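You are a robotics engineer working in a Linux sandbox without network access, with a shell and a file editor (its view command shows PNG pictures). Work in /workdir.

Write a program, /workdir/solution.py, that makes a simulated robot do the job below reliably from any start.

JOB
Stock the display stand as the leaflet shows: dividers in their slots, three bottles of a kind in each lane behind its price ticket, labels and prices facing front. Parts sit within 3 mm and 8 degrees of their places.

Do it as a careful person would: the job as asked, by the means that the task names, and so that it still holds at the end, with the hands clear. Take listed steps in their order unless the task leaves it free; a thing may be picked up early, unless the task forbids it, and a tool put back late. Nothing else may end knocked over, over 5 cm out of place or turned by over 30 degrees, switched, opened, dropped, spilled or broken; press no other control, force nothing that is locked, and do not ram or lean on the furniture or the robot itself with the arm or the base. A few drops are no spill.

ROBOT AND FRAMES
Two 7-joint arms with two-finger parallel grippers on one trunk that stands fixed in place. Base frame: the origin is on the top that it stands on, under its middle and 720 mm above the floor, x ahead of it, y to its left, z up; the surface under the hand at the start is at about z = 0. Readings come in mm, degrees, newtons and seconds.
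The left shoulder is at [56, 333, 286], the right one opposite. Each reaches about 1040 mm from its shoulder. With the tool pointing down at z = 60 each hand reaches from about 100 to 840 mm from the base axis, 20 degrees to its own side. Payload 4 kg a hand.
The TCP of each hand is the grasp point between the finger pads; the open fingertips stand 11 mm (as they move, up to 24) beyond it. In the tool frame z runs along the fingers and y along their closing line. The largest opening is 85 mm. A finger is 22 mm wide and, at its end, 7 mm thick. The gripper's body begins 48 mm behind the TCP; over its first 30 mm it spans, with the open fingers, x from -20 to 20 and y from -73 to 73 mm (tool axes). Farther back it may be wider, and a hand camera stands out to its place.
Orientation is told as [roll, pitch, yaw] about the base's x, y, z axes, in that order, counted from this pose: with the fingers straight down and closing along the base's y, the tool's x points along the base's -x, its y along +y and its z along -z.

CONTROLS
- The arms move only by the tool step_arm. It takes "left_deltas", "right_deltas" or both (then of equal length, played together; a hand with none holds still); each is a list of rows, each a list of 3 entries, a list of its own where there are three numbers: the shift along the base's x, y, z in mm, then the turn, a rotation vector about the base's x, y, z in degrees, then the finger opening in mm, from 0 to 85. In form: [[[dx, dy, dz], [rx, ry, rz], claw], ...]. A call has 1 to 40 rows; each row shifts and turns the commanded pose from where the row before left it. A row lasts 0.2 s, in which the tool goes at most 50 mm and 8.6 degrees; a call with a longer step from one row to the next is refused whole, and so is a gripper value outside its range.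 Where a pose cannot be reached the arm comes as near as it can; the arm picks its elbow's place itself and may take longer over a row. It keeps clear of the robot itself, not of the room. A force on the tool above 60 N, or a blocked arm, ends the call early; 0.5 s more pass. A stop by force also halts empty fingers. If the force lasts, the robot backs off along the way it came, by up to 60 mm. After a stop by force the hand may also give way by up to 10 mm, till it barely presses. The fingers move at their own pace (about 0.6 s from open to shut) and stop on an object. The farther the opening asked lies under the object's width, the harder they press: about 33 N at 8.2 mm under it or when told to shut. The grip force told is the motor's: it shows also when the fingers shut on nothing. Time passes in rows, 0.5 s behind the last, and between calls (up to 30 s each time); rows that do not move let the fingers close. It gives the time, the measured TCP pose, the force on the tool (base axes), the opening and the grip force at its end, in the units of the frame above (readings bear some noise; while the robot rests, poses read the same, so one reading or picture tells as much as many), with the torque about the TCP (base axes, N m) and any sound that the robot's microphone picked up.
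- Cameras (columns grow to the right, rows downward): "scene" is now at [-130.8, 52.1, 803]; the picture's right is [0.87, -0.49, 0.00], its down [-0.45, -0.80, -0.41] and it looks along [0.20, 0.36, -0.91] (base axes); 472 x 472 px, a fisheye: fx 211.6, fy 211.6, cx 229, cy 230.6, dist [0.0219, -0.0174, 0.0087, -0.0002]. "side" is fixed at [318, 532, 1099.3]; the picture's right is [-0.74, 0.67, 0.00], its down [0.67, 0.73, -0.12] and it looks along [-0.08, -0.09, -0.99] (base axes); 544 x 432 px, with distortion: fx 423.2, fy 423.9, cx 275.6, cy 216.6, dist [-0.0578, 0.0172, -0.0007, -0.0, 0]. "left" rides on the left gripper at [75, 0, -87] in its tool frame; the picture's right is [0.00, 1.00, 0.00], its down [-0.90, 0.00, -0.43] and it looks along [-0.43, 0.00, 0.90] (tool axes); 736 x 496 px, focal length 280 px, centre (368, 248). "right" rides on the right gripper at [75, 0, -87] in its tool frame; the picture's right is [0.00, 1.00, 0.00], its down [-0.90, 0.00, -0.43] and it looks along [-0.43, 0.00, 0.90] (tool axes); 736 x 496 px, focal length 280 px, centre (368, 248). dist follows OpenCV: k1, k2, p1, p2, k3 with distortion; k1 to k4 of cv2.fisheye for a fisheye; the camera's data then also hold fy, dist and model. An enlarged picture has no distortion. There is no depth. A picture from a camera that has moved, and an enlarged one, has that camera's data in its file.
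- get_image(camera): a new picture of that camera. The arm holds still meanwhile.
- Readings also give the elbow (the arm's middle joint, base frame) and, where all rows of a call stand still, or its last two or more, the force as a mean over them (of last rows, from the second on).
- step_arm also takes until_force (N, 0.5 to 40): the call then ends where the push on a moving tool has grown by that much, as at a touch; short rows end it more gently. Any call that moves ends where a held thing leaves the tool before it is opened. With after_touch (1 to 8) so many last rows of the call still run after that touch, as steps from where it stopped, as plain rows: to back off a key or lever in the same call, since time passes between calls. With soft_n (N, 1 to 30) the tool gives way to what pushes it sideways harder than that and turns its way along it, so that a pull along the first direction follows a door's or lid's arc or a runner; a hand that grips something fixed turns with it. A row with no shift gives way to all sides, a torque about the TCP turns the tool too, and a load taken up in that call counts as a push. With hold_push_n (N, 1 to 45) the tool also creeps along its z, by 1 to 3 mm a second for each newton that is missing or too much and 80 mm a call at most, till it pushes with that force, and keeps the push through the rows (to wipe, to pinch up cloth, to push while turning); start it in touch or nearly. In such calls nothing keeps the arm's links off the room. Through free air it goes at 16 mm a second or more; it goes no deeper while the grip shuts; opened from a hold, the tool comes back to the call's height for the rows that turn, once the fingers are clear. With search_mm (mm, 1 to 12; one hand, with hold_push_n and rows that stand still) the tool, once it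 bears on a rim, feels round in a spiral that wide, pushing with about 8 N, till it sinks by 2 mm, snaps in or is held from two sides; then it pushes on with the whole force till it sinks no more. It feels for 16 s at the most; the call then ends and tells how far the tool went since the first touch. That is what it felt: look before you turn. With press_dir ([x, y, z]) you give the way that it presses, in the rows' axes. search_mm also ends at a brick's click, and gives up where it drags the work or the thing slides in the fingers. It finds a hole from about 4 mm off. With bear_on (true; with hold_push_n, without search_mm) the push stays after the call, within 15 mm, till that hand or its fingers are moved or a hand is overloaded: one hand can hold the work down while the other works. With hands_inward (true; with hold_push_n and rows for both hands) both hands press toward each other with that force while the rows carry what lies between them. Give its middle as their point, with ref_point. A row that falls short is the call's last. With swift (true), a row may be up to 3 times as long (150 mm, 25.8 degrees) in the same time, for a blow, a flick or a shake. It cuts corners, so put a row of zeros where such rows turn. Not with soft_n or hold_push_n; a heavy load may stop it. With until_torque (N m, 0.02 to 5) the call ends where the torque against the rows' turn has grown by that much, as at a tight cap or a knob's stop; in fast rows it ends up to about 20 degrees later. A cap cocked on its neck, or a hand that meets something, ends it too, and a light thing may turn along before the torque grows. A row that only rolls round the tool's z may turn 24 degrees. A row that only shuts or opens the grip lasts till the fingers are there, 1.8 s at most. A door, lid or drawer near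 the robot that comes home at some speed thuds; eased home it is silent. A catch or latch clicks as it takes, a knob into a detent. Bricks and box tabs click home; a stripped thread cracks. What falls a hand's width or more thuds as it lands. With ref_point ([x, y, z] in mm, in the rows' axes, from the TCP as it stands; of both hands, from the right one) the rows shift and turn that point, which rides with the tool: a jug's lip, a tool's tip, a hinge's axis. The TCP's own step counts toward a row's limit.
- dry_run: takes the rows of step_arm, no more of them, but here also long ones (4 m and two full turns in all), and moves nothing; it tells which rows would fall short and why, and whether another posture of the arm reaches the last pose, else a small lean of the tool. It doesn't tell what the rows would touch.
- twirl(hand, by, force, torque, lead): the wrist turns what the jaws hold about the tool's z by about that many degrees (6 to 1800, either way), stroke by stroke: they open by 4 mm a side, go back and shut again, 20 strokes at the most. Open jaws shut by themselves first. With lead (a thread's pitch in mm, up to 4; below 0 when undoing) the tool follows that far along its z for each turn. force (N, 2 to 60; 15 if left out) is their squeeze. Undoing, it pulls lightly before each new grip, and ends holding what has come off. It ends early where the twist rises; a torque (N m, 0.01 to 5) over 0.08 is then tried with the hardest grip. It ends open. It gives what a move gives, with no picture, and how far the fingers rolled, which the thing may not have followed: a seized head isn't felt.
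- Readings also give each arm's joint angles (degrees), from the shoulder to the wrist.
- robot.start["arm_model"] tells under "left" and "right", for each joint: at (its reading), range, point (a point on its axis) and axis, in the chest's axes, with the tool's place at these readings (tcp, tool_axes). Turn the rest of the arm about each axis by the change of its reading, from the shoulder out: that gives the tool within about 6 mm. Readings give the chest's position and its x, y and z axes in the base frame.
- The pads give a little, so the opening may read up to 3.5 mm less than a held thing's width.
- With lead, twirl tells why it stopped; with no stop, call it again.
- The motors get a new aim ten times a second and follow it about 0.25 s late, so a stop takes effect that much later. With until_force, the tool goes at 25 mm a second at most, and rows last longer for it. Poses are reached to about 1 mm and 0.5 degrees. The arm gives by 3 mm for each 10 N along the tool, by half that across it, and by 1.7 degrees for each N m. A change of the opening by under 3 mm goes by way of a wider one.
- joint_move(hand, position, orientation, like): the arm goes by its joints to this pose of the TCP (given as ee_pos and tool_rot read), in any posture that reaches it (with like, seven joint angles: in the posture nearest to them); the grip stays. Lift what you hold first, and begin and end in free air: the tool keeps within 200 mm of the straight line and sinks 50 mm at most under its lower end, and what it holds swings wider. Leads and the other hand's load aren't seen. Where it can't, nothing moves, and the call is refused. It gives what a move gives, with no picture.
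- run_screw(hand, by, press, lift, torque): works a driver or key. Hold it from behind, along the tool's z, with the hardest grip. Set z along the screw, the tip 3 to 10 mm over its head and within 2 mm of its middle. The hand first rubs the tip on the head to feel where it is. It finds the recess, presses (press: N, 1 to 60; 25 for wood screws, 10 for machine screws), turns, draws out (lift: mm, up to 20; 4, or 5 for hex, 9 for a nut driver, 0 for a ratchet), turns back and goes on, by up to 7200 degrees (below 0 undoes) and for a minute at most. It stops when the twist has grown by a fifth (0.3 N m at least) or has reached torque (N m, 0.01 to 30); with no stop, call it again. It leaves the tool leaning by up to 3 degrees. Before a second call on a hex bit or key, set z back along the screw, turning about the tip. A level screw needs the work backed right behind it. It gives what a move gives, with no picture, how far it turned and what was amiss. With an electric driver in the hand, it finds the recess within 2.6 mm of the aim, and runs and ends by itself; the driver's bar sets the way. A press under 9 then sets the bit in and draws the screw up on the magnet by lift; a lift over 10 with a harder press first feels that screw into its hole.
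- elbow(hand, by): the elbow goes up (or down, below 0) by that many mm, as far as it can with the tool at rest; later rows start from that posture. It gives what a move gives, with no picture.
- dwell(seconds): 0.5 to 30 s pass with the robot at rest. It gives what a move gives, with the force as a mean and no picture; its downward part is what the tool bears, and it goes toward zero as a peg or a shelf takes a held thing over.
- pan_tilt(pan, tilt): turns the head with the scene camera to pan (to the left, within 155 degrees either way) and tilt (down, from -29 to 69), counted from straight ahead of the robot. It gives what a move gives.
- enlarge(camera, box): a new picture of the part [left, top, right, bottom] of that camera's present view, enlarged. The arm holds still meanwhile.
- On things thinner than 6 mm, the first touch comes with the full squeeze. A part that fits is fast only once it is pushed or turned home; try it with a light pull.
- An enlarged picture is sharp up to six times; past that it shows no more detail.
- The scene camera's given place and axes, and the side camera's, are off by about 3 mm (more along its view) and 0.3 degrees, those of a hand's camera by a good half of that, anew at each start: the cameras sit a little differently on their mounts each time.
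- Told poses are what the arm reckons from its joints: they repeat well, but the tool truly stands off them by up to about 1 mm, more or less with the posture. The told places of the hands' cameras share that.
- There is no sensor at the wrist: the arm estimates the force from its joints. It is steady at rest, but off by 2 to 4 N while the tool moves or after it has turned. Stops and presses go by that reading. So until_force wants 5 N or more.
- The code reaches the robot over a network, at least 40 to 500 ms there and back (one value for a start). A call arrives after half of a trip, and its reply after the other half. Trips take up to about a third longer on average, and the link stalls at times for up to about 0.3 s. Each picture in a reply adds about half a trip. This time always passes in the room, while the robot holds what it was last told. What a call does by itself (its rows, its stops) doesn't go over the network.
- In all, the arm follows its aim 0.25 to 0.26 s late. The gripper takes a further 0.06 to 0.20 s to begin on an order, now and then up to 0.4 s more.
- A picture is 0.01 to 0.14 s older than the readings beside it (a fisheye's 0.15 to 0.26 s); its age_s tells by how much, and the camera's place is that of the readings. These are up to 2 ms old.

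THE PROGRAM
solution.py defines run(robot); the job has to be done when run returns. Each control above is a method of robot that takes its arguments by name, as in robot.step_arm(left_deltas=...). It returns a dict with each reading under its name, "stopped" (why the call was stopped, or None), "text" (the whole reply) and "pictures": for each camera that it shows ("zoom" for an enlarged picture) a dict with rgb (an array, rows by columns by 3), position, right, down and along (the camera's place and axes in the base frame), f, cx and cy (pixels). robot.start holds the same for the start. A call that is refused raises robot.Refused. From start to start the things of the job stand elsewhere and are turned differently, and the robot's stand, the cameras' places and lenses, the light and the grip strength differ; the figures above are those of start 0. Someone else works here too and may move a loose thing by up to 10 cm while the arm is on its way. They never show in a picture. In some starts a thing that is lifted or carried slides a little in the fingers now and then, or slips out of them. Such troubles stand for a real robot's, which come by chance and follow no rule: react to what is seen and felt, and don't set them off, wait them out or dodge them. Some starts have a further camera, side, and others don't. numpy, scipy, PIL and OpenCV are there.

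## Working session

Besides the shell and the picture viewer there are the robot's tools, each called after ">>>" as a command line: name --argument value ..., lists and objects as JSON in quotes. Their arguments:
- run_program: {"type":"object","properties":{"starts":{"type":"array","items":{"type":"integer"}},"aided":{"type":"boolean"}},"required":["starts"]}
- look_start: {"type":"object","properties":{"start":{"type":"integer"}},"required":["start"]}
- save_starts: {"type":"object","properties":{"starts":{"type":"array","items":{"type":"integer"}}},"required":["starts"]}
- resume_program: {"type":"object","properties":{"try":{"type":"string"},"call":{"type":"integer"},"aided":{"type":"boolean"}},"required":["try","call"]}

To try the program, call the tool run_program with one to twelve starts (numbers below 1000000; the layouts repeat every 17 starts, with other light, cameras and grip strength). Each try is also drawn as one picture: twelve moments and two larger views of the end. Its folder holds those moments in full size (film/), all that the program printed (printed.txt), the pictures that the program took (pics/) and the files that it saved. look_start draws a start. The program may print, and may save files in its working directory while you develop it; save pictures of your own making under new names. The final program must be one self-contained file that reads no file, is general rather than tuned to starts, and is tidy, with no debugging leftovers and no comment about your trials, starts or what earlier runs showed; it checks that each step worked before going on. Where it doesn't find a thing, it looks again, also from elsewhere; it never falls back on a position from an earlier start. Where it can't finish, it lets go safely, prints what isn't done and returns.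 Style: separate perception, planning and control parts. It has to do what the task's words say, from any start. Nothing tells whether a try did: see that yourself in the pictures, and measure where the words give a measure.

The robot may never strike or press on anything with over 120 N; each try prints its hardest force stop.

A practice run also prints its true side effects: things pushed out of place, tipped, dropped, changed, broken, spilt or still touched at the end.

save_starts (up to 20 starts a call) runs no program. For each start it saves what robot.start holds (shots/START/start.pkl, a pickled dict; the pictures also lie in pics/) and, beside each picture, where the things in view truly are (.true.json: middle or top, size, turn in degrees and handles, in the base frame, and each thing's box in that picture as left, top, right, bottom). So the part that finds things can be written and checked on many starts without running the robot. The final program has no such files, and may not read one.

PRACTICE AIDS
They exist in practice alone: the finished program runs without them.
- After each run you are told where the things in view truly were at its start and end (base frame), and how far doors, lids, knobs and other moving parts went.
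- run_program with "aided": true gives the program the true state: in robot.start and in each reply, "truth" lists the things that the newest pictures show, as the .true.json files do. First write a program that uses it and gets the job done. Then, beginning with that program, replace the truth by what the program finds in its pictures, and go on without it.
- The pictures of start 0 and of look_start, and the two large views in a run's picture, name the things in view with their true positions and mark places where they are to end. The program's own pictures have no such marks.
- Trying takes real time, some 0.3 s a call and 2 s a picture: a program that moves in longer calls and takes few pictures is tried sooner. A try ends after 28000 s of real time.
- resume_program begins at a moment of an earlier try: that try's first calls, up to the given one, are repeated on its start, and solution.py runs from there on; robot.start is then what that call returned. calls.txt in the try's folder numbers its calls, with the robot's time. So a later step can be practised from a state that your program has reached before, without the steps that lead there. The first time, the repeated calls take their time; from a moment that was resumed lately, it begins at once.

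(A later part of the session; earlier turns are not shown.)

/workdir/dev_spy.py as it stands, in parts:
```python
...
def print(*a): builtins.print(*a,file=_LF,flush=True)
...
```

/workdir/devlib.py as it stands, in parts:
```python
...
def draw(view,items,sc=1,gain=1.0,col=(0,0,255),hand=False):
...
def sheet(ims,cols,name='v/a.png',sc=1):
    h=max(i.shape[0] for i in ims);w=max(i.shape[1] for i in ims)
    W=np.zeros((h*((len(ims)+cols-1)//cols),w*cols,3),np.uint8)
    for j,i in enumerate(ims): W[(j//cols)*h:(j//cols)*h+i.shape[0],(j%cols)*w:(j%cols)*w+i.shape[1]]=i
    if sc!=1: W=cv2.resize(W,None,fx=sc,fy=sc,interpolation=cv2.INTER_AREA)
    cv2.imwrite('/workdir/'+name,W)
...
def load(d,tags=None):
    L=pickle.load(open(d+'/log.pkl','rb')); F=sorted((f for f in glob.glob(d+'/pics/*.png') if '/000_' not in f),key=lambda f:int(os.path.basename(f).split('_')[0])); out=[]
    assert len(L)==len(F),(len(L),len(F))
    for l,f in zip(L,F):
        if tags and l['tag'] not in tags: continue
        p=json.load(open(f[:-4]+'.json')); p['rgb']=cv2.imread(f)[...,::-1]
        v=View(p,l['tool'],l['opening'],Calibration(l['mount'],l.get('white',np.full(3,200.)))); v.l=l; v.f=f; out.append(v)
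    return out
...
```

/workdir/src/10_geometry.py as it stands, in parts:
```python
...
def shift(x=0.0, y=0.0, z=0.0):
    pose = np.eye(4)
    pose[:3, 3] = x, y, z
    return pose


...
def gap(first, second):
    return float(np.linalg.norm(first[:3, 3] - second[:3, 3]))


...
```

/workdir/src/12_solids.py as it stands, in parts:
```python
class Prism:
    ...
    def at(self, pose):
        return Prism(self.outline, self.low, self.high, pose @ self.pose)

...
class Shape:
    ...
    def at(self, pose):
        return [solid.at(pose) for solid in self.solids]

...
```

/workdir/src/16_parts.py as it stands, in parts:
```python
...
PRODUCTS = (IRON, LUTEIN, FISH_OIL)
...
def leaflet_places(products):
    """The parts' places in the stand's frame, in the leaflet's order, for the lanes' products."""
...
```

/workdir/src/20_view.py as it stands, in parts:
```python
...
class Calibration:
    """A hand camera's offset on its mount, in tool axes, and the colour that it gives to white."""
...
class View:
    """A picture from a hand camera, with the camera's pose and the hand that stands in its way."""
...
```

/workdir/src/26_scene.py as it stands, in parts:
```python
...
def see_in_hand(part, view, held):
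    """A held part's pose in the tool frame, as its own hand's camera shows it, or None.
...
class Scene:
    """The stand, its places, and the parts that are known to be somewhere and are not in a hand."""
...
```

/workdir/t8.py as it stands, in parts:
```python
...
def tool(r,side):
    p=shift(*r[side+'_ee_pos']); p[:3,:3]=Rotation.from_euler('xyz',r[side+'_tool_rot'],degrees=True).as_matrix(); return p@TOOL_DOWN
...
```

>>> run_program --starts '[0,1,4,16]' --aided true

```text
start 0: the program ran to its end; ended at 2319 s after 1309 calls; force stops 0; side effects: none; picture: runs/009_start0/film.png
truly, at the start (base frame, mm): display stand middle [293.0, 356.0, 37.0], turned -91.0 degrees; lane divider middle [367.0, 188.0, 30.0], turned -89.0 degrees; lane divider middle [368.0, 152.0, 30.0], turned -89.0 degrees; lane divider middle [369.0, 116.0, 30.0], turned -89.0 degrees; lane divider middle [370.0, 80.0, 30.0], turned -89.0 degrees; price ticket middle [169.0, 0.0, 29.0], turned -73.0 degrees; price ticket middle [118.0, 169.0, 29.0], turned -73.0 degrees; price ticket middle [143.0, 84.0, 29.0], turned -73.0 degrees; sealed lutein bottle middle [232.0, 544.0, 51.0], turned -58.0 degrees; sealed iron bottle middle [109.0, 597.0, 57.0], turned -163.0 degrees; sealed fish oil bottle middle [213.0, 627.0, 47.0], turned -79.0 degrees; sealed fish oil bottle middle [334.0, 527.0, 47.0], turned -126.0 degrees; sealed lutein bottle middle [331.0, 627.0, 51.0], turned -29.0 degrees; sealed iron bottle middle [320.0, 713.0, 57.0], turned -82.0 degrees; sealed iron bottle middle [442.0, 531.0, 57.0], turned -27.0 degrees; sealed fish oil bottle middle [414.0, 635.0, 47.0], turned -176.0 degrees
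truly, at the end (base frame, mm): display stand middle [296.0, 357.0, 37.0], turned -92.0 degrees; lane divider middle [296.0, 323.0, 42.0], turned -92.0 degrees; lane divider middle [304.0, 458.0, 36.0], turned -92.0 degrees; lane divider middle [302.0, 390.0, 36.0], turned -92.0 degrees; lane divider middle [293.0, 255.0, 42.0], turned 88.0 degrees; price ticket middle [203.0, 428.0, 35.0], turned -92.0 degrees; price ticket middle [200.0, 360.0, 35.0], turned -92.0 degrees; price ticket middle [197.0, 293.0, 35.0], turned -92.0 degrees; sealed lutein bottle middle [232.0, 544.0, 51.0], turned -58.0 degrees; sealed iron bottle middle [109.0, 597.0, 57.0], turned -163.0 degrees; sealed fish oil bottle middle [213.0, 627.0, 47.0], turned -79.0 degrees; sealed fish oil bottle middle [334.0, 527.0, 47.0], turned -126.0 degrees; sealed lutein bottle middle [331.0, 627.0, 51.0], turned -29.0 degrees; sealed iron bottle middle [320.0, 713.0, 57.0], turned -82.0 degrees; sealed iron bottle middle [442.0, 531.0, 57.0], turned -27.0 degrees; sealed fish oil bottle middle [414.0, 635.0, 47.0], turned -176.0 degrees

start 1: the program ran to its end; ended at 1968 s after 890 calls; force stops 0; side effects: none; picture: runs/009_start1/film.png
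truly, at the start (base frame, mm): display stand middle [361.0, 45.0, 37.0], turned -91.0 degrees; lane divider middle [390.0, -130.0, 30.0], turned -71.0 degrees; lane divider middle [402.0, -164.0, 30.0], turned -71.0 degrees; lane divider middle [414.0, -198.0, 30.0], turned -71.0 degrees; lane divider middle [426.0, -232.0, 30.0], turned -71.0 degrees; price ticket middle [190.0, -219.0, 29.0], turned -63.0 degrees; price ticket middle [111.0, -62.0, 29.0], turned -63.0 degrees; price ticket middle [151.0, -140.0, 29.0], turned -63.0 degrees; sealed lutein bottle middle [221.0, 279.0, 51.0], turned -33.0 degrees; sealed iron bottle middle [125.0, 204.0, 57.0], turned -162.0 degrees; sealed fish oil bottle middle [200.0, 442.0, 47.0], turned -102.0 degrees; sealed fish oil bottle middle [323.0, 234.0, 47.0], turned -120.0 degrees; sealed lutein bottle middle [317.0, 347.0, 51.0], turned -24.0 degrees; sealed iron bottle middle [326.0, 460.0, 57.0], turned -101.0 degrees; sealed iron bottle middle [422.0, 234.0, 57.0], turned -45.0 degrees; sealed fish oil bottle middle [402.0, 322.0, 47.0], turned -170.0 degrees
truly, at the end (base frame, mm): display stand middle [361.0, 45.0, 37.0], turned -91.0 degrees; lane divider middle [364.0, 11.0, 36.0], turned -91.0 degrees; lane divider middle [363.0, -57.0, 36.0], turned -91.0 degrees; lane divider middle [365.0, 79.0, 36.0], turned 89.0 degrees; lane divider middle [362.0, 147.0, 42.0], turned 89.0 degrees; price ticket middle [266.0, 113.0, 35.0], turned -91.0 degrees; price ticket middle [265.0, 45.0, 35.0], turned -90.0 degrees; price ticket middle [264.0, -22.0, 35.0], turned -91.0 degrees; sealed lutein bottle middle [221.0, 279.0, 51.0], turned -33.0 degrees; sealed iron bottle middle [125.0, 204.0, 57.0], turned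 -162.0 degrees; sealed fish oil bottle middle [200.0, 442.0, 47.0], turned -102.0 degrees; sealed fish oil bottle middle [280.0, 202.0, 47.0], turned -123.0 degrees; sealed lutein bottle middle [317.0, 347.0, 51.0], turned -24.0 degrees; sealed iron bottle middle [326.0, 460.0, 57.0], turned -101.0 degrees; sealed iron bottle middle [422.0, 234.0, 57.0], turned -45.0 degrees; sealed fish oil bottle middle [402.0, 322.0, 47.0], turned -170.0 degrees

start 4: the program ran to its end; ended at 1308 s after 443 calls; force stops 0; side effects: none; picture: runs/009_start4/film.png
truly, at the start (base frame, mm): display stand middle [304.0, -137.0, 37.0], turned -87.0 degrees; lane divider middle [419.0, -351.0, 30.0], turned -93.0 degrees; lane divider middle [417.0, -387.0, 30.0], turned -93.0 degrees; lane divider middle [415.0, -423.0, 30.0], turned -93.0 degrees; lane divider middle [413.0, -458.0, 30.0], turned -93.0 degrees; price ticket middle [207.0, -485.0, 29.0], turned -76.0 degrees; price ticket middle [165.0, -314.0, 29.0], turned -76.0 degrees; price ticket middle [186.0, -399.0, 29.0], turned -76.0 degrees; sealed lutein bottle middle [237.0, 40.0, 51.0], turned -50.0 degrees; sealed iron bottle middle [237.0, 127.0, 57.0], turned -155.0 degrees; sealed fish oil bottle middle [145.0, 183.0, 47.0], turned -103.0 degrees; sealed fish oil bottle middle [323.0, 40.0, 47.0], turned -125.0 degrees; sealed lutein bottle middle [317.0, 146.0, 51.0], turned -6.0 degrees; sealed iron bottle middle [323.0, 242.0, 57.0], turned -94.0 degrees; sealed iron bottle middle [410.0, 40.0, 57.0], turned -38.0 degrees; sealed fish oil bottle middle [409.0, 127.0, 47.0], turned -170.0 degrees
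truly, at the end (base frame, mm): display stand middle [304.0, -137.0, 37.0], turned -87.0 degrees; lane divider middle [419.0, -351.0, 30.0], turned -93.0 degrees; lane divider middle [417.0, -387.0, 30.0], turned -93.0 degrees; lane divider middle [415.0, -423.0, 30.0], turned -93.0 degrees; lane divider middle [413.0, -458.0, 30.0], turned -93.0 degrees; price ticket middle [207.0, -485.0, 29.0], turned -76.0 degrees; price ticket middle [165.0, -314.0, 29.0], turned -76.0 degrees; price ticket middle [186.0, -399.0, 29.0], turned -76.0 degrees; sealed lutein bottle middle [237.0, 40.0, 51.0], turned -50.0 degrees; sealed iron bottle middle [237.0, 127.0, 57.0], turned -155.0 degrees; sealed fish oil bottle middle [145.0, 183.0, 47.0], turned -103.0 degrees; sealed fish oil bottle middle [323.0, 40.0, 47.0], turned -125.0 degrees; sealed lutein bottle middle [317.0, 146.0, 51.0], turned -6.0 degrees; sealed iron bottle middle [323.0, 242.0, 57.0], turned -94.0 degrees; sealed iron bottle middle [410.0, 40.0, 57.0], turned -38.0 degrees; sealed fish oil bottle middle [409.0, 127.0, 47.0], turned -170.0 degrees

start 16: the program ran to its end; ended at 2289 s after 1005 calls; force stops 0; side effects: none; picture: runs/009_start16/film.png
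truly, at the start (base frame, mm): display stand middle [245.0, -101.0, 37.0], turned -92.0 degrees; lane divider middle [319.0, -262.0, 30.0], turned -88.0 degrees; lane divider middle [320.0, -298.0, 30.0], turned -88.0 degrees; lane divider middle [321.0, -334.0, 30.0], turned -88.0 degrees; lane divider middle [323.0, -370.0, 30.0], turned -88.0 degrees; price ticket middle [142.0, -460.0, 29.0], turned -97.0 degrees; price ticket middle [163.0, -285.0, 29.0], turned -97.0 degrees; price ticket middle [153.0, -373.0, 29.0], turned -97.0 degrees; sealed lutein bottle middle [158.0, 88.0, 51.0], turned -47.0 degrees; sealed iron bottle middle [187.0, 177.0, 57.0], turned -155.0 degrees; sealed fish oil bottle middle [47.0, 230.0, 47.0], turned -101.0 degrees; sealed fish oil bottle middle [295.0, 90.0, 47.0], turned -124.0 degrees; sealed lutein bottle middle [282.0, 176.0, 51.0], turned -19.0 degrees; sealed iron bottle middle [273.0, 264.0, 57.0], turned -80.0 degrees; sealed iron bottle middle [423.0, 23.0, 57.0], turned -57.0 degrees; sealed fish oil bottle middle [387.0, 109.0, 47.0], turned 174.0 degrees
truly, at the end (base frame, mm): display stand middle [245.0, -101.0, 37.0], turned -92.0 degrees; lane divider middle [248.0, -68.0, 42.0], turned 88.0 degrees; lane divider middle [253.0, 1.0, 36.0], turned 88.0 degrees; lane divider middle [247.0, -135.0, 36.0], turned -92.0 degrees; lane divider middle [246.0, -203.0, 36.0], turned -92.0 degrees; price ticket middle [152.0, -30.0, 35.0], turned -91.0 degrees; price ticket middle [149.0, -98.0, 35.0], turned -92.0 degrees; price ticket middle [147.0, -166.0, 35.0], turned -92.0 degrees; sealed lutein bottle middle [158.0, 88.0, 51.0], turned -47.0 degrees; sealed iron bottle middle [187.0, 177.0, 57.0],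 turned -155.0 degrees; sealed fish oil bottle middle [47.0, 230.0, 47.0], turned -101.0 degrees; sealed fish oil bottle middle [295.0, 90.0, 47.0], turned -124.0 degrees; sealed lutein bottle middle [282.0, 176.0, 51.0], turned -19.0 degrees; sealed iron bottle middle [273.0, 264.0, 57.0], turned -80.0 degrees; sealed iron bottle middle [423.0, 23.0, 57.0], turned -57.0 degrees; sealed fish oil bottle middle [387.0, 109.0, 47.0], turned 174.0 degrees
```

```bash
cd /workdir && head -150 runs/009_start1/log.txt | cut -c1-190
```

```text
   jm 4 right [-88.6, 14.4, 2.5, 76.3, -0.8, 89.2, 91.1]
   jm 6 left [-37.9, 14.4, 3.1, 76.2, -0.6, 89.4, -118.9]
   jm 23 left [-87.1, 14.3, 4.2, 76.3, -1.1, 89.2, -88.5]
   jm 32 right [38.2, 14.7, -1.9, 75.9, 0.3, 89.5, -120.0]
survey [40 97s cpu1]
mount [-1.74  0.49  1.74] [ 0.02  0.05 -0.  ] 0.24
   jm 51 right [-89.7, 14.4, 0.8, 76.3, -0.2, 89.1, 26.2]
   jm 52 left [40.7, 14.8, -3.5, 75.8, 1.1, 89.5, -0.9]
mount [1.04 0.23 1.47] [-0.05  0.09 -0.12] 0.23
surveyed [61 136s cpu27] []
== [61 136s cpu27] divider 0
   can_take True left divider [ 426. -233.   30.] g49 w4 lean0 direct twist 14.6
   measure True divider 1 [ 1.5 -0.2 -0.3] sup 0.86 terr [ 1.7 -0.8 -0.5] yaw 0 tilt 0/0
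   measure True divider 1 [ 0.1  0.9 -0. ] sup 0.73 terr [ 1.8  0.1 -0.5] yaw 1 tilt 0/0
   in hand [ 0.5 -0.1  0.  -0.1 -0.  -0. ] sup 0.96 w 4.0 terr [ 1.8  0.  -0.5] yaw -0 tilt 0/0
   in hand [ 2.2  0.2  0.   0.4 -0.   0.4] sup 0.94 w 4.0 terr [-1.5  0.5  0. ] yaw 0 tilt 0/0
   SLID [ 1.63 -0.04 -0.  ] [0.48 0.   0.39] terr [0.1 0.4 0. ] yaw 0 tilt 1/0
   stand [ 1.5  1.3 -0.1 -0.   0.   0. ] sup 0.91 n771
   in hand [ 2.2 -0.   0.  -0.1 -0.   0.2] sup 0.98 w 4.0 terr [-1.  -0.3 -0.6] yaw -0 tilt 0/0
   SLID [ 1.62 -0.06 -0.  ] [0.07 0.   0.23] terr [ 0.6 -0.3 -0.6] yaw -1 tilt 0/0
   stand [-0.1 -0.  -0.1 -0.   0.   0.1] sup 0.80 n565
   release [84 196s cpu29] [-0.3   0.05 -0.49] [0.2, 1.0, 1.6]
== [86 199s cpu29] divider 1
   can_take True left divider [ 414. -199.   30.] g22 w4 lean0 direct twist 29.1
   measure True divider 1 [ 1.7 -0.  -0.3] sup 0.84 terr [ 1.6 -1.  -0.6] yaw 0 tilt 0/0
   measure True divider 1 [-0.4  0.4  0.2] sup 0.83 terr [ 1.3 -0.5 -0.4] yaw 0 tilt 0/0
   in hand [-0.  -0.1  0.  -0.2 -0.  -0.2] sup 0.96 w 4.0 terr [ 0.2 -0.3 -0.4] yaw 0 tilt 0/0
   in hand [ 1.6  0.1  0.   0.1 -0.   0.1] sup 0.97 w 4.0 terr [-0.4  0.3 -0.1] yaw 0 tilt 0/0
   SLID [ 1.58 -0.02 -0.  ] [0.34 0.   0.28] terr [ 1.2  0.2 -0.1] yaw 0 tilt 0/0
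   stand [-0.2  0.3  0.2 -0.   0.  -0. ] sup 0.85 n629
   in hand [ 1.3  0.1  0.   0.1 -0.   0.2] sup 0.96 w 4.0 terr [-0.8  0.3 -0.5] yaw 0 tilt 0/0
   SLID [ 1.31 -0.04 -0.  ] [0.36 0.   0.35] terr [ 0.5  0.2 -0.5] yaw -0 tilt 0/0
   stand [ 0.2 -0.2  0.2 -0.   0.   0. ] sup 0.70 n559
   release [109 238s cpu32] [ 0.12 -0.27 -0.29] [-0.9, 1.1, 4.1]
== [111 242s cpu32] divider 2
   can_take True left divider [ 390. -131.   29.] g22 w4 lean0 direct twist 30.9
   measure True divider 1 [ 0.6 -1.   0.1] sup 0.86 terr [-0.1 -1.7 -0.7] yaw 0 tilt 0/0
   measure True divider 1 [-0.2  0.8 -0.1] sup 0.81 terr [-0.3 -0.9 -0.8] yaw 0 tilt 0/0
   in hand [ 0.4  0.   0.   0.  -0.   0.6] sup 0.88 w 4.0 terr [-0.2 -0.1 -0.8] yaw 0 tilt 0/0
   in hand [ 1.4  0.1 -0.   0.2  0.   0.1] sup 0.96 w 4.0 terr [ 0.   0.4 -1.7] yaw 0 tilt 0/0
   SLID [0.95 0.16 0.  ] [ 0.17  0.   -0.52] terr [ 1.   0.2 -1.7] yaw 1 tilt 0/0
   stand [-0.1  0.4  0.4 -0.  -0.  -0. ] sup 0.90 n503
   in hand [ 0.9  0.  -0.   0.   0.   0.3] sup 0.98 w 4.0 terr [ 0.2 -0.2 -1.1] yaw -0 tilt 0/0
   SLID [0.45 0.06 0.  ] [ 0.01  0.   -0.29] terr [ 0.6 -0.3 -1.1] yaw 0 tilt 0/0
   stand [-0.1  0.   0.5 -0.   0.  -0. ] sup 0.79 n442
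   ! 134 ["stopped in row 9 (left hand): the force on the tool changed by as much as was asked; the commanded pose now lies on the row's line"]
   release [135 276s cpu33] [ 0.08 -0.29 -0.94] [-1.9, 0.7, 1.9]
== [137 279s cpu33] divider 3
   can_take True left divider [ 401. -165.   30.] g22 w4 lean0 direct twist 29.3
   measure True divider 1 [ 2.5 -0.2 -0.2] sup 0.84 terr [ 0.8 -1.4 -0.5] yaw 0 tilt 0/0
   measure True divider 1 [ 0.4  1.2 -0.1] sup 0.79 terr [ 1.2 -0.2 -0.7] yaw 0 tilt 0/0
   in hand [ 0.9 -0.1  0.  -0.2 -0.  -0.1] sup 0.97 w 4.0 terr [ 1.2  0.8 -0.7] yaw -0 tilt 0/0
   in hand [ 0.9 -0.1  0.  -0.2 -0.  -0.1] sup 0.96 w 4.0 terr [ 1.6  0.8 -0.9] yaw -1 tilt 0/0
   stand [-0.1 -0.4  0.3 -0.  -0.   0.1] sup 0.80 n927
   in hand [ 1.1  0.1 -0.   0.1 -0.   0.1] sup 0.95 w 4.0 terr [ 2.2 -0.5 -1.3] yaw 0 tilt 0/0
   stand [ 0.1  0.1  0.4 -0.  -0.  -0. ] sup 0.82 n690
   release [160 314s cpu34] [ 0.19 -0.29 -0.59] [-1.3, 3.1, -0.4]
INSPECT [171 329s cpu35] True 5.0/1 2.5/1 2.6/1 0.3/1 - - - - - - - - - - - - 
   true 0.3/0 0.1/1 1.1/0 0.3/0 - - - - - - - - - - - -
== [171 329s cpu35] divider 0
   jm 173 left [-87.6, 14.3, 3.5, 76.4, -0.8, 89.2, 91.2]
   jm 174 right [46.3, 14.7, -4.8, 76.0, 1.2, 89.3, 119.5]
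   can_take True right divider [362. 147.  35.] g22 w4 lean0 direct twist 4.8
   measure True divider 1 [4.2 0.5 0. ] sup 0.98 terr [ 0.5  0.3 -1.4] yaw 0 tilt 0/0
   measure True divider 1 [-4.  -0.7  0.1] sup 0.79 terr [-3.5 -0.4 -1.3] yaw 0 tilt 0/0
   in hand [-0.1 -0.1 -0.  -0.2  0.   0.1] sup 0.93 w 4.0 terr [-3.5 -0.7 -1.3] yaw 0 tilt 1/0
   in hand [-1.   0.2 -0.   0.3  0.   0.2] sup 0.93 w 4.0 terr [-4.1 -0.2 -1.9] yaw 0 tilt 0/0
   SLID [-0.86  0.04 -0.  ] [0.49 0.   0.02] terr [-3.2  0.  -1.9] yaw 0 tilt 0/0
   stand [ 0.4 -1.3  0.3 -0.  -0.   0. ] sup 0.93 n869
   in hand [-3.1  0.  -0.   0.   0.   0.1] sup 0.99 w 4.0 terr [-3.8 -0.2 -1.9] yaw 0 tilt 1/1
   SLID [-2.96  0.01  0.  ] [ 0.24  0.   -0.04] terr [-0.9 -0.2 -1.9] yaw 0 tilt 0/1
   stand [ 0.2  0.5  0.4 -0.   0.   0. ] sup 0.95 n595
   release [197 378s cpu37] [-0.13 -0.24  0.94] [-0.7, -0.1, 0.1]
INSPECT [208 390s cpu37] True 2.0/2 0.8/1 0.9/2 0.4/0 - - - - - - - - - - - - 
   true 0.7/0 0.1/1 1.1/0 0.3/0 - - - - - - - - - - - -
== [208 390s cpu37] iron ticket 4
   jm 210 right [-88.1, 14.6, 3.0, 76.1, -0.9, 89.4, 91.3]
   jm 211 left [49.1, 14.6, -1.0, 76.1, 0.3, 89.3, -12.3]
   can_take True left iron ticket [ 189. -221.   29.] g18 w2 lean10 direct twist 1.0
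   measure True iron ticket 1 [ 2.   1.2 -0.4] sup 0.99 terr [ 0.7 -0.3 -0.1] yaw -0 tilt 0/0
   measure True iron ticket 1 [ 0.5  0.2 -0. ] sup 0.70 terr [ 1.2 -0.2 -0.1] yaw -0 tilt 0/0
   in hand [ 0.6 -0.4  0.  -0.1  0.   0. ] sup 0.97 w 2.0 terr [ 0.5 -1.  -0.1] yaw -0 tilt 0/0
   in hand [-0.  -0.6  0.   0.5 -0.   0.2] sup 0.88 w 2.0 terr [ 0.1 -0.  -0.1] yaw 0 tilt 0/1
   SLID [-0.66 -0.45  0.  ] [0.59 0.   0.16] terr [ 0.4  0.6 -0. ] yaw 0 tilt 0/1
   stand [ 0.1  0.5  0.4 -0.  -0.  -0.2] sup 0.84 n564
   in hand [-0.8 -0.7  0.   0.2 -0.   0.1] sup 0.95 w 2.0 terr [ 0.4 -0.  -0.2] yaw 0 tilt 1/1
   SLID [-1.43 -0.42  0.  ] [0.31 0.   0.03] terr [0.8 1.4 0. ] yaw 0 tilt 0/1
   stand [-0.3 -0.2  0.4 -0.   0.   0. ] sup 0.78 n403
   release [234 440s cpu38] [-0.17  0.14 -0.39] [-1.3, 0.3, 2.3]
== [236 443s cpu38] lutein ticket 5
   can_take True left lutein ticket [113. -61.  29.] g18 w2 lean10 direct twist 6.3
   measure True lutein ticket 1 [-1.7 -0.7 -0.4] sup 1.00 terr [ 0.5 -0.  -0.3] yaw 0 tilt 0/0
   measure True lutein ticket 1 [0.2 0.3 0. ] sup 0.67 terr [ 0.7  0.3 -0.3] yaw 1 tilt 0/0
   in hand [-0.2 -0.3  0.  -0.3  0.  -0.6] sup 0.88 w 2.0 terr [ 0.2 -0.5 -0.3] yaw -0 tilt 0/0
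   in hand [-0.6 -0.4  0.   0.  -0.  -0.1] sup 0.97 w 2.0 terr [ 0.1 -0.5 -0.2] yaw 0 tilt 0/0
   stand [-0.2  0.4  0.4 -0.   0.   0.1] sup 0.86 n649
   in hand [-1.  -0.4 -0.  -0.1 -0.  -0.2] sup 0.99 w 2.0 terr [-0.3 -0.7 -0.4] yaw 0 tilt 0/0
   SLID [-0.87 -0.21  0.  ] [ 0.18 -0.    0.41] terr [-0.1  0.1 -0.3] yaw -0 tilt 0/0
   stand [ 0.2 -0.4  0.6  0.   0.  -0. ] sup 0.73 n518
   ! 259 ["stopped in row 8 (left hand): the force on the tool changed by as much as was asked; the commanded pose now lies on the row's line"]
   release [260 476s cpu39] [-0.03  0.13 -0.27] [-1.3, -0.5, 3.1]
== [262 479s cpu39] fish oil ticket 6
   can_take True left fish oil ticket [ 149. -141.   29.] g19 w2 lean0 direct twist 9.4
   measure True fish oil ticket 1 [ 5.2  1.3 -0.1] sup 0.66 terr [ 2.2 -0.8 -0.2] yaw 0 tilt 0/0
   measure True fish oil ticket 1 [0.4 1.3 0. ] sup 0.53 terr [ 2.5  0.5 -0.2] yaw 1 tilt 0/0
   in hand [-0.3 -0.4  0.   0.   0.  -0.1] sup 0.81 w 2.0 terr [ 0.4 -0.5 -0.2] yaw -0 tilt 0/0
   in hand [-0.2 -0.4  0.  -0.3 -0.  -0.7] sup 1.00 w 2.0 terr [ 0.4 -0.6 -0.4] yaw 0 tilt 0/0
   stand [0.2 0.6 0.5 0.  0.  0.1] sup 0.93 n574
   in hand [-0.5 -0.7 -0.   0.6 -0.  -0.6] sup 0.70 w 2.0 terr [-0.4 -0.6 -0.4] yaw 0 tilt 0/0
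   SLID [-0.22 -0.64  0.  ] [ 0.59 -0.   -0.5 ] terr [ 0.  -0.4 -0.4] yaw 1 tilt 1/0
   stand [-0.  -0.5  0.5  0.  -0.  -0. ] sup 0.96 n416
   release [285 510s cpu40] [ 0.3   0.28 -0.45] [-0.3, 0.3, 1.5]
INSPECT [296 523s cpu41] True 6.0/2 1.8/4 4.0/1 1.1/1 0.8/1 5.1/3 4.9/3 - - - - - - - - - 
   true 0.7/0 0.1/1 1.1/0 0.3/0 0.7/0 0.7/1 0.7/0 - - - - - - - - -
== [296 523s cpu41] divider 0
   jm 298 left [-87.6, 14.3, 3.4, 76.4, -0.8, 89.2, -28.0]
   jm 299 right [46.5, 14.7, -4.7, 75.9, 1.4, 89.4, 118.9]
   can_take True right divider [364. 148.  31.] g22 w4 lean0 direct twist 4.7
   measure True divider 1 [4.4 0.7 0. ] sup 0.93 terr [ 1.2  1.5 -4.7] yaw 0 tilt 2/0
   measure True divider 1 [-1.7 -3.   0. ] sup 0.98 terr [-0.5 -1.5 -4.7] yaw 0 tilt 2/0
   in hand [ 4.3  0.2 -0.   0.3  0.   0.1] sup 0.92 w 4.0 terr [ 0.5 -0.6 -4.7] yaw 0 tilt 2/2
   in hand [ 0.4 -0.  -0.  -0.   0.   0.2] sup 0.98 w 4.0 terr [ 0.2 -0.4 -4.4] yaw 1 tilt 0/0
   SLID [-3.89 -0.1   0.  ] [-0.28 -0.    0.08] terr [ 4.1 -0.6 -4.3] yaw 0 tilt 0/0
   stand [ 0.4 -0.8  0.4 -0.  -0.  -0.1] sup 0.94 n505
   in hand [ 0.4 -0.1 -0.  -0.1  0.   0.2] sup 0.94 w 4.0 terr [ 0.4 -0.8 -5.2] yaw 0 tilt 1/1
   SLID [-3.94 -0.12  0.  ] [-0.36 -0.    0.03] terr [ 4.3 -1.2 -5.2] yaw 0 tilt 0/1
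   stand [-0.2  0.2  0.3 -0.  -0.   0. ] sup 0.83 n373
   ! 322 ["stopped in row 13 (right hand): the force on the tool changed by as much as was asked; the commanded pose now lies on the row's li"]
   release [323 573s cpu43] [-0.16  0.17  3.31] [-1.0, -1.9, 6.1]
== [325 577s cpu43] divider 2
   can_take True right divider [360.  11.  37.] g22 w4 lean0 direct twist 11.3
   measure True divider 1 [ 3.3 -4.  -0.1] sup 0.77 terr [-1.3 -3.8  1.1] yaw 0 tilt 1/0
   measure True divider 1 [-1.   2.6 -0. ] sup 0.77 terr [-2.3 -1.2  1.1] yaw 0 tilt 1/0
   in hand [ 0.7  0.1  0.   0.1 -0.  -0.2] sup 0.99 w 4.0 terr [-2.3 -0.8  1.1] yaw 0 tilt 1/1
   in hand [ 0.7 -0.2  0.  -0.3 -0.  -0.1] sup 0.97 w 4.0 terr [-2.2 -0.6  0.9] yaw 0 tilt 0/0
   stand [-0.4 -1.1  0.1  0.   0.  -0. ] sup 0.94 n376
   in hand [ 3.4  0.1  0.   0.  -0.  -0. ] sup 0.93 w 4.0 terr [-2.3  0.   0.5] yaw 0 tilt 0/0
   SLID [ 2.69 -0.01  0.  ] [-0.12 -0.    0.17] terr [0.4 0.  0.5] yaw -0 tilt 0/0
   stand [0.3 0.1 0.5 0.  0.  0. ] sup 0.90 n308
   release [349 613s cpu44] [-0.92 -0.2   0.35] [1.2, -0.7, 4.8]
== [351 616s cpu44] lutein ticket 5
Setback: no lutein ticket is in reach
   jm 353 right [-39.4, 14.6, 1.3, 76.1, -0.5, 89.3, 120.5]
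   jm 362 right [40.4, 14.6, 0.6, 75.9, 0.1, 89.5, -119.8]
   jm 371 right [-88.7, 14.6, 1.9, 76.0, -0.3, 89.5, 90.7]
   jm 382 left [38.3, 14.6, -1.8, 76.0, 0.2, 89.4, 0.1]
survey [388 709s cpu45]
surveyed [388 709s cpu48] ['the stand'] 
      divider [364.  80.  37.] terr [-0.6  1.   1.4] yaw 1 tilt 4/0 
      lutein ticket [264.  44.  31.] terr [-0.6 -0.6 -4.4] yaw -0 tilt 3/0
```

```bash
cd /workdir && for i in 0 1 4 16; do echo "# $i"; grep -h "Setback\|mount\|handover\|surveyed" runs/009_start$i/log.txt | cut -c1-110 | head -12; done
```

```text
# 0
mount [-0.11 -0.66 -3.05] [ 0.06  0.05 -0.35] 0.4
mount [ 0.38  3.17 -0.62] [-0.07  0.12  0.01] 0.31
surveyed [59 109s cpu26] []
   handover [555 797s cpu53] right ('g34 w2 lean120', array([425.,  75., 278.]))
   handover [575 838s cpu54] left ('g8 w2 lean20', array([434., -43., 314.]))
Setback: the stand does not look as it should
surveyed [800 1160s cpu65] ['the stand']
surveyed [827 1226s cpu71] ['the stand']
Setback: not found: the stand
surveyed [862 1302s cpu74] ['the stand']
surveyed [888 1363s cpu80] ['the stand']
Setback: not found: the stand
# 1
mount [-1.74  0.49  1.74] [ 0.02  0.05 -0.  ] 0.24
mount [1.04 0.23 1.47] [-0.05  0.09 -0.12] 0.23
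surveyed [61 136s cpu27] []
Setback: no lutein ticket is in reach
surveyed [388 709s cpu48] ['the stand'] 
surveyed [413 775s cpu109] ['divider', 'fish oil ticket', 'lutein ticket']
Setback: not found: divider, fish oil ticket, lutein ticket
surveyed [447 876s cpu112] ['the stand']
surveyed [472 941s cpu118] ['the stand']
Setback: not found: the stand
surveyed [506 1020s cpu121] ['the stand']
surveyed [532 1088s cpu127] ['the stand']
# 4
mount [-0.49  0.64 -1.34] [ 0.03 -0.06  0.09] 0.36
mount [ 2.61 -0.36 -2.8 ] [ 0.11  0.04 -0.17] 0.25
surveyed [60 139s cpu27] []
Setback: the divider is not where it was
surveyed [103 265s cpu54] []
Setback: the divider is not where it was
surveyed [145 394s cpu82] []
Setback: the divider is not where it was
surveyed [186 516s cpu110] []
Setback: the divider is not where it was
surveyed [228 644s cpu138] []
Setback: the divider is not where it was
# 16
mount [-0.04 -2.62  2.58] [ 0.01 -0.11 -0.13] 0.61
mount [-0.24  0.4  -3.82] [ 0.2   0.09 -0.03] 0.35
surveyed [60 128s cpu27] []
   handover [316 554s cpu45] right ('g35 w2 lean120', array([347., -41., 329.]))
   handover [336 600s cpu46] left ('g6 w2 lean0', array([424., -74., 278.]))
   handover [410 734s cpu49] right ('g35 w2 lean120', array([387., -94., 328.]))
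   handover [430 781s cpu50] left ('g26 w2 lean120', array([404.,   8., 318.]))
   handover [450 820s cpu51] right ('g19 w2 lean0', array([324.,  88., 273.]))
Setback: the stand does not look as it should
surveyed [529 1003s cpu57] ['the stand'] 
surveyed [555 1073s cpu63] ['the stand'] 
Setback: not found: the stand
```

```bash
cd /workdir
cat >> devlib.py <<'E'
KINDS={p.name:p for p in leaflet_places(PRODUCTS)}
def scene_of(v):
    sc=Scene(v.l['stand'],PRODUCTS); sc.parts=[KINDS[n].at(p) for n,p in v.l['parts']]; return sc
def lazy(d):
    L=pickle.load(open(d+'/log.pkl','rb')); F=sorted((f for f in glob.glob(d+'/pics/*.png') if '/000_' not in f),key=lambda f:int(os.path.basename(f).split('_')[0]))
    for l,f in zip(L,F): l['f']=f
    return L[:len(F)]
def view_of(l):
    f=l['f']; p=json.load(open(f[:-4]+'.json')); p['rgb']=cv2.imread(f)[...,::-1]
    v=View(p,l['tool'],l['opening'],Calibration(l['mount'],l.get('white',np.full(3,200.)))); v.l=l; v.f=f; return v
E
cat > /tmp/a.py <<'E'
exec(open('devlib.py').read())
L=lazy('runs/009_start1'); print(len(L),[(l['n'],os.path.basename(l['f'])) for l in L[-2:]])
V=[view_of(l) for l in L if l['tag']=='inspect' and 285<l['n']<=296]
ims=[draw(v,[]) for v in V]
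L=lazy('runs/009_start4'); V=[view_of(l) for l in L if l['tag'] in('examine','take')][:3]
ims+=[draw(v,[]) for v in V]
sheet(ims,2)
E
python3 /tmp/a.py; sed -n 10,16p runs/009_start4/log.txt
```

```text
355 [(888, '950_right.png'), (890, '952_right.png')]
surveyed [60 139s cpu27] []
== [60 139s cpu27] divider 0
   jm 62 left [-88.4, 14.6, 2.5, 76.0, -0.7, 89.5, 21.5]
   can_take True right divider [ 413. -460.   30.] g49 w4 lean0 direct twist 3.4
   measure False divider 1 [0. 0. 0.] sup 0.88 terr [ 0.5 -2.  -0.3] yaw -0 tilt 0/0
Setback: the divider is not where it was
   jm 70 right [-36.2, 14.8, -1.3, 75.8, 0.1, 89.7, 0.1]
```

View /workdir/v/a.png

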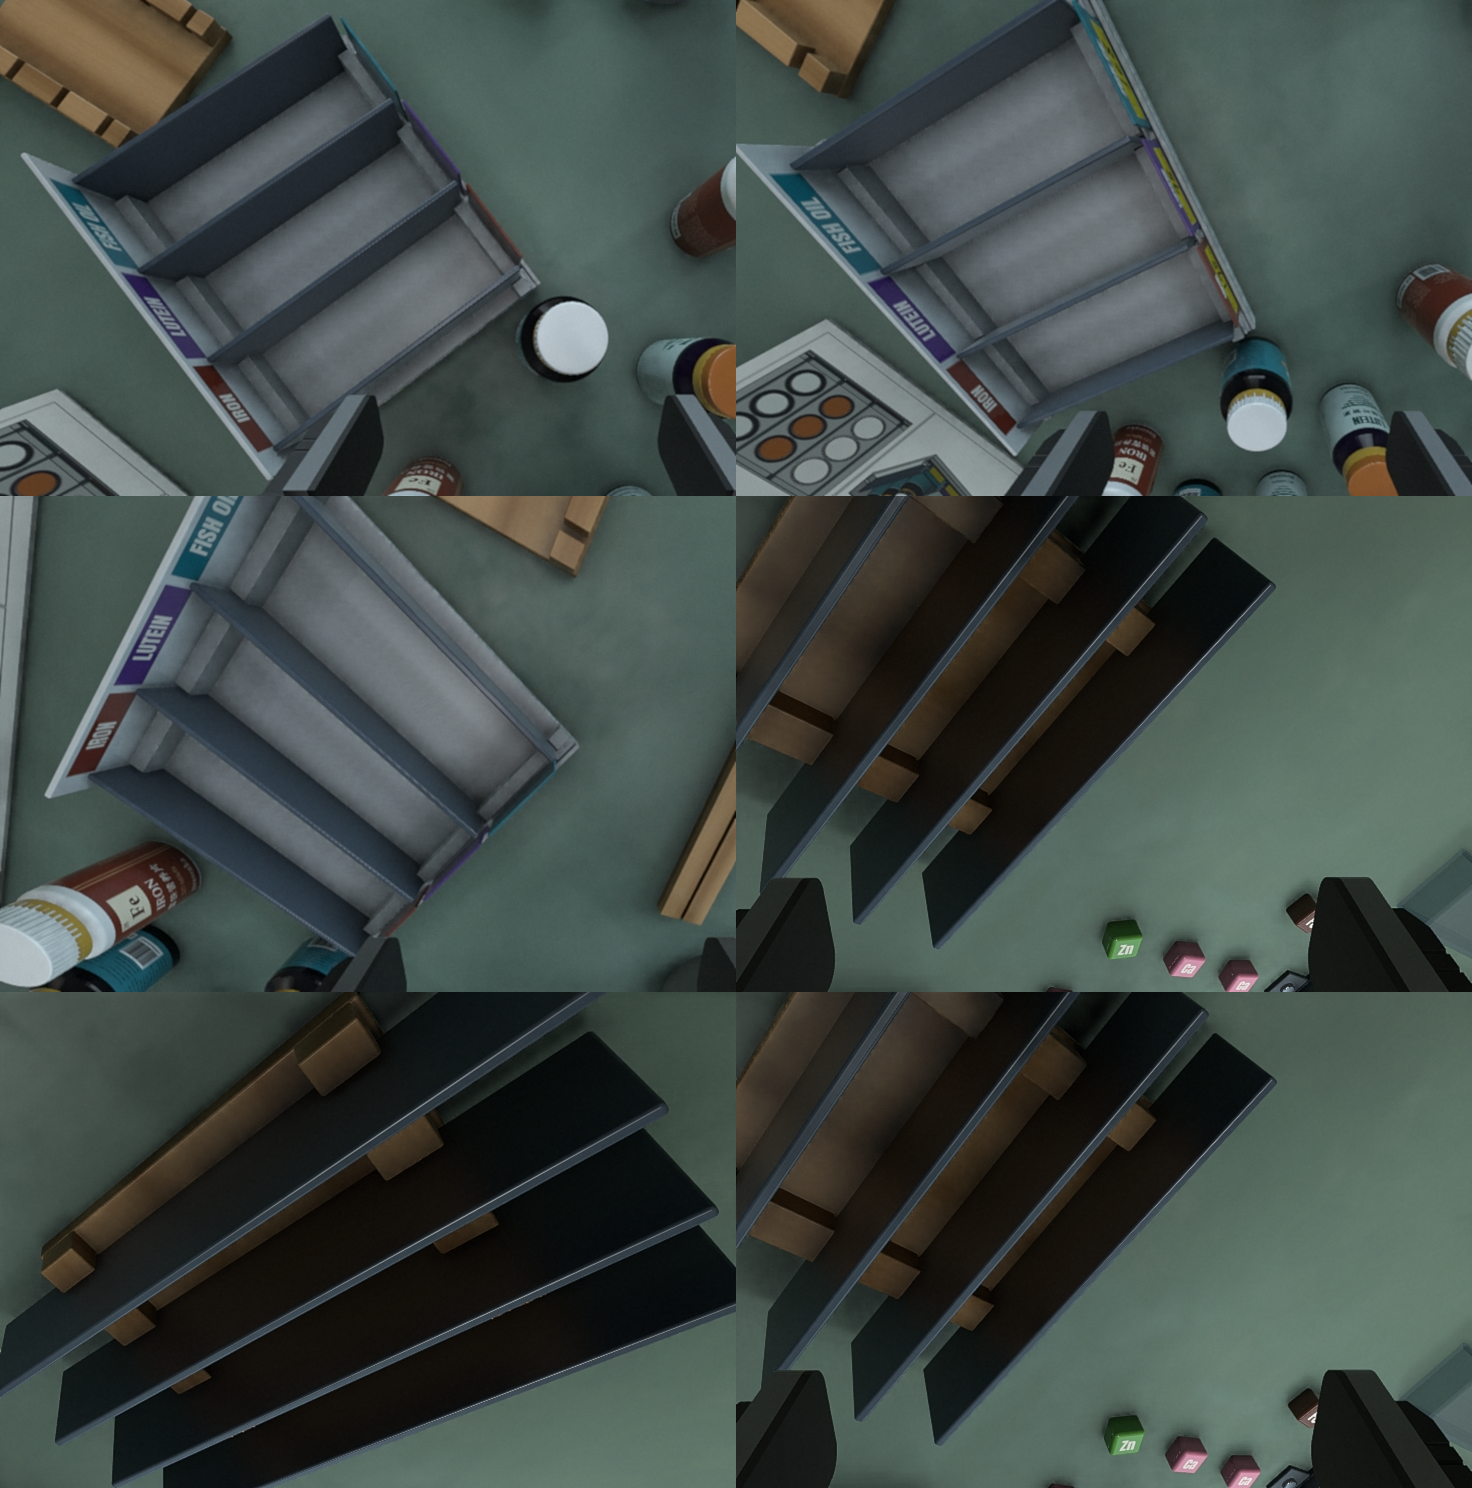

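```bash
cd /workdir && cat > /tmp/a.py <<'E'
exec(open('devlib.py').read())
L=lazy('runs/009_start1'); ims=[]
for l in L:
    if 86<l['n']<110 or 215<l['n']<235:
        if l['tag'].endswith('_load'):
            v=view_of(l); p=KINDS[l['load'][0]]; h=see_in_hand(p,v,l['load'][1]); ims.append(draw(v,[(p.shape,v.tool@h)],gain=1.8))
        if l['tag']=='take':
            v=view_of(l); sc=scene_of(v); p=min(sc.parts,key=lambda p:gap(p.pose,v.tool@shift(z=70))); ims.append(draw(v,[(p.shape,p.pose)],2,gain=1.8)[200:696,368:1104])
sheet(ims,4,sc=.55)
E
python3 /tmp/a.py
```

```text
(no output)
```

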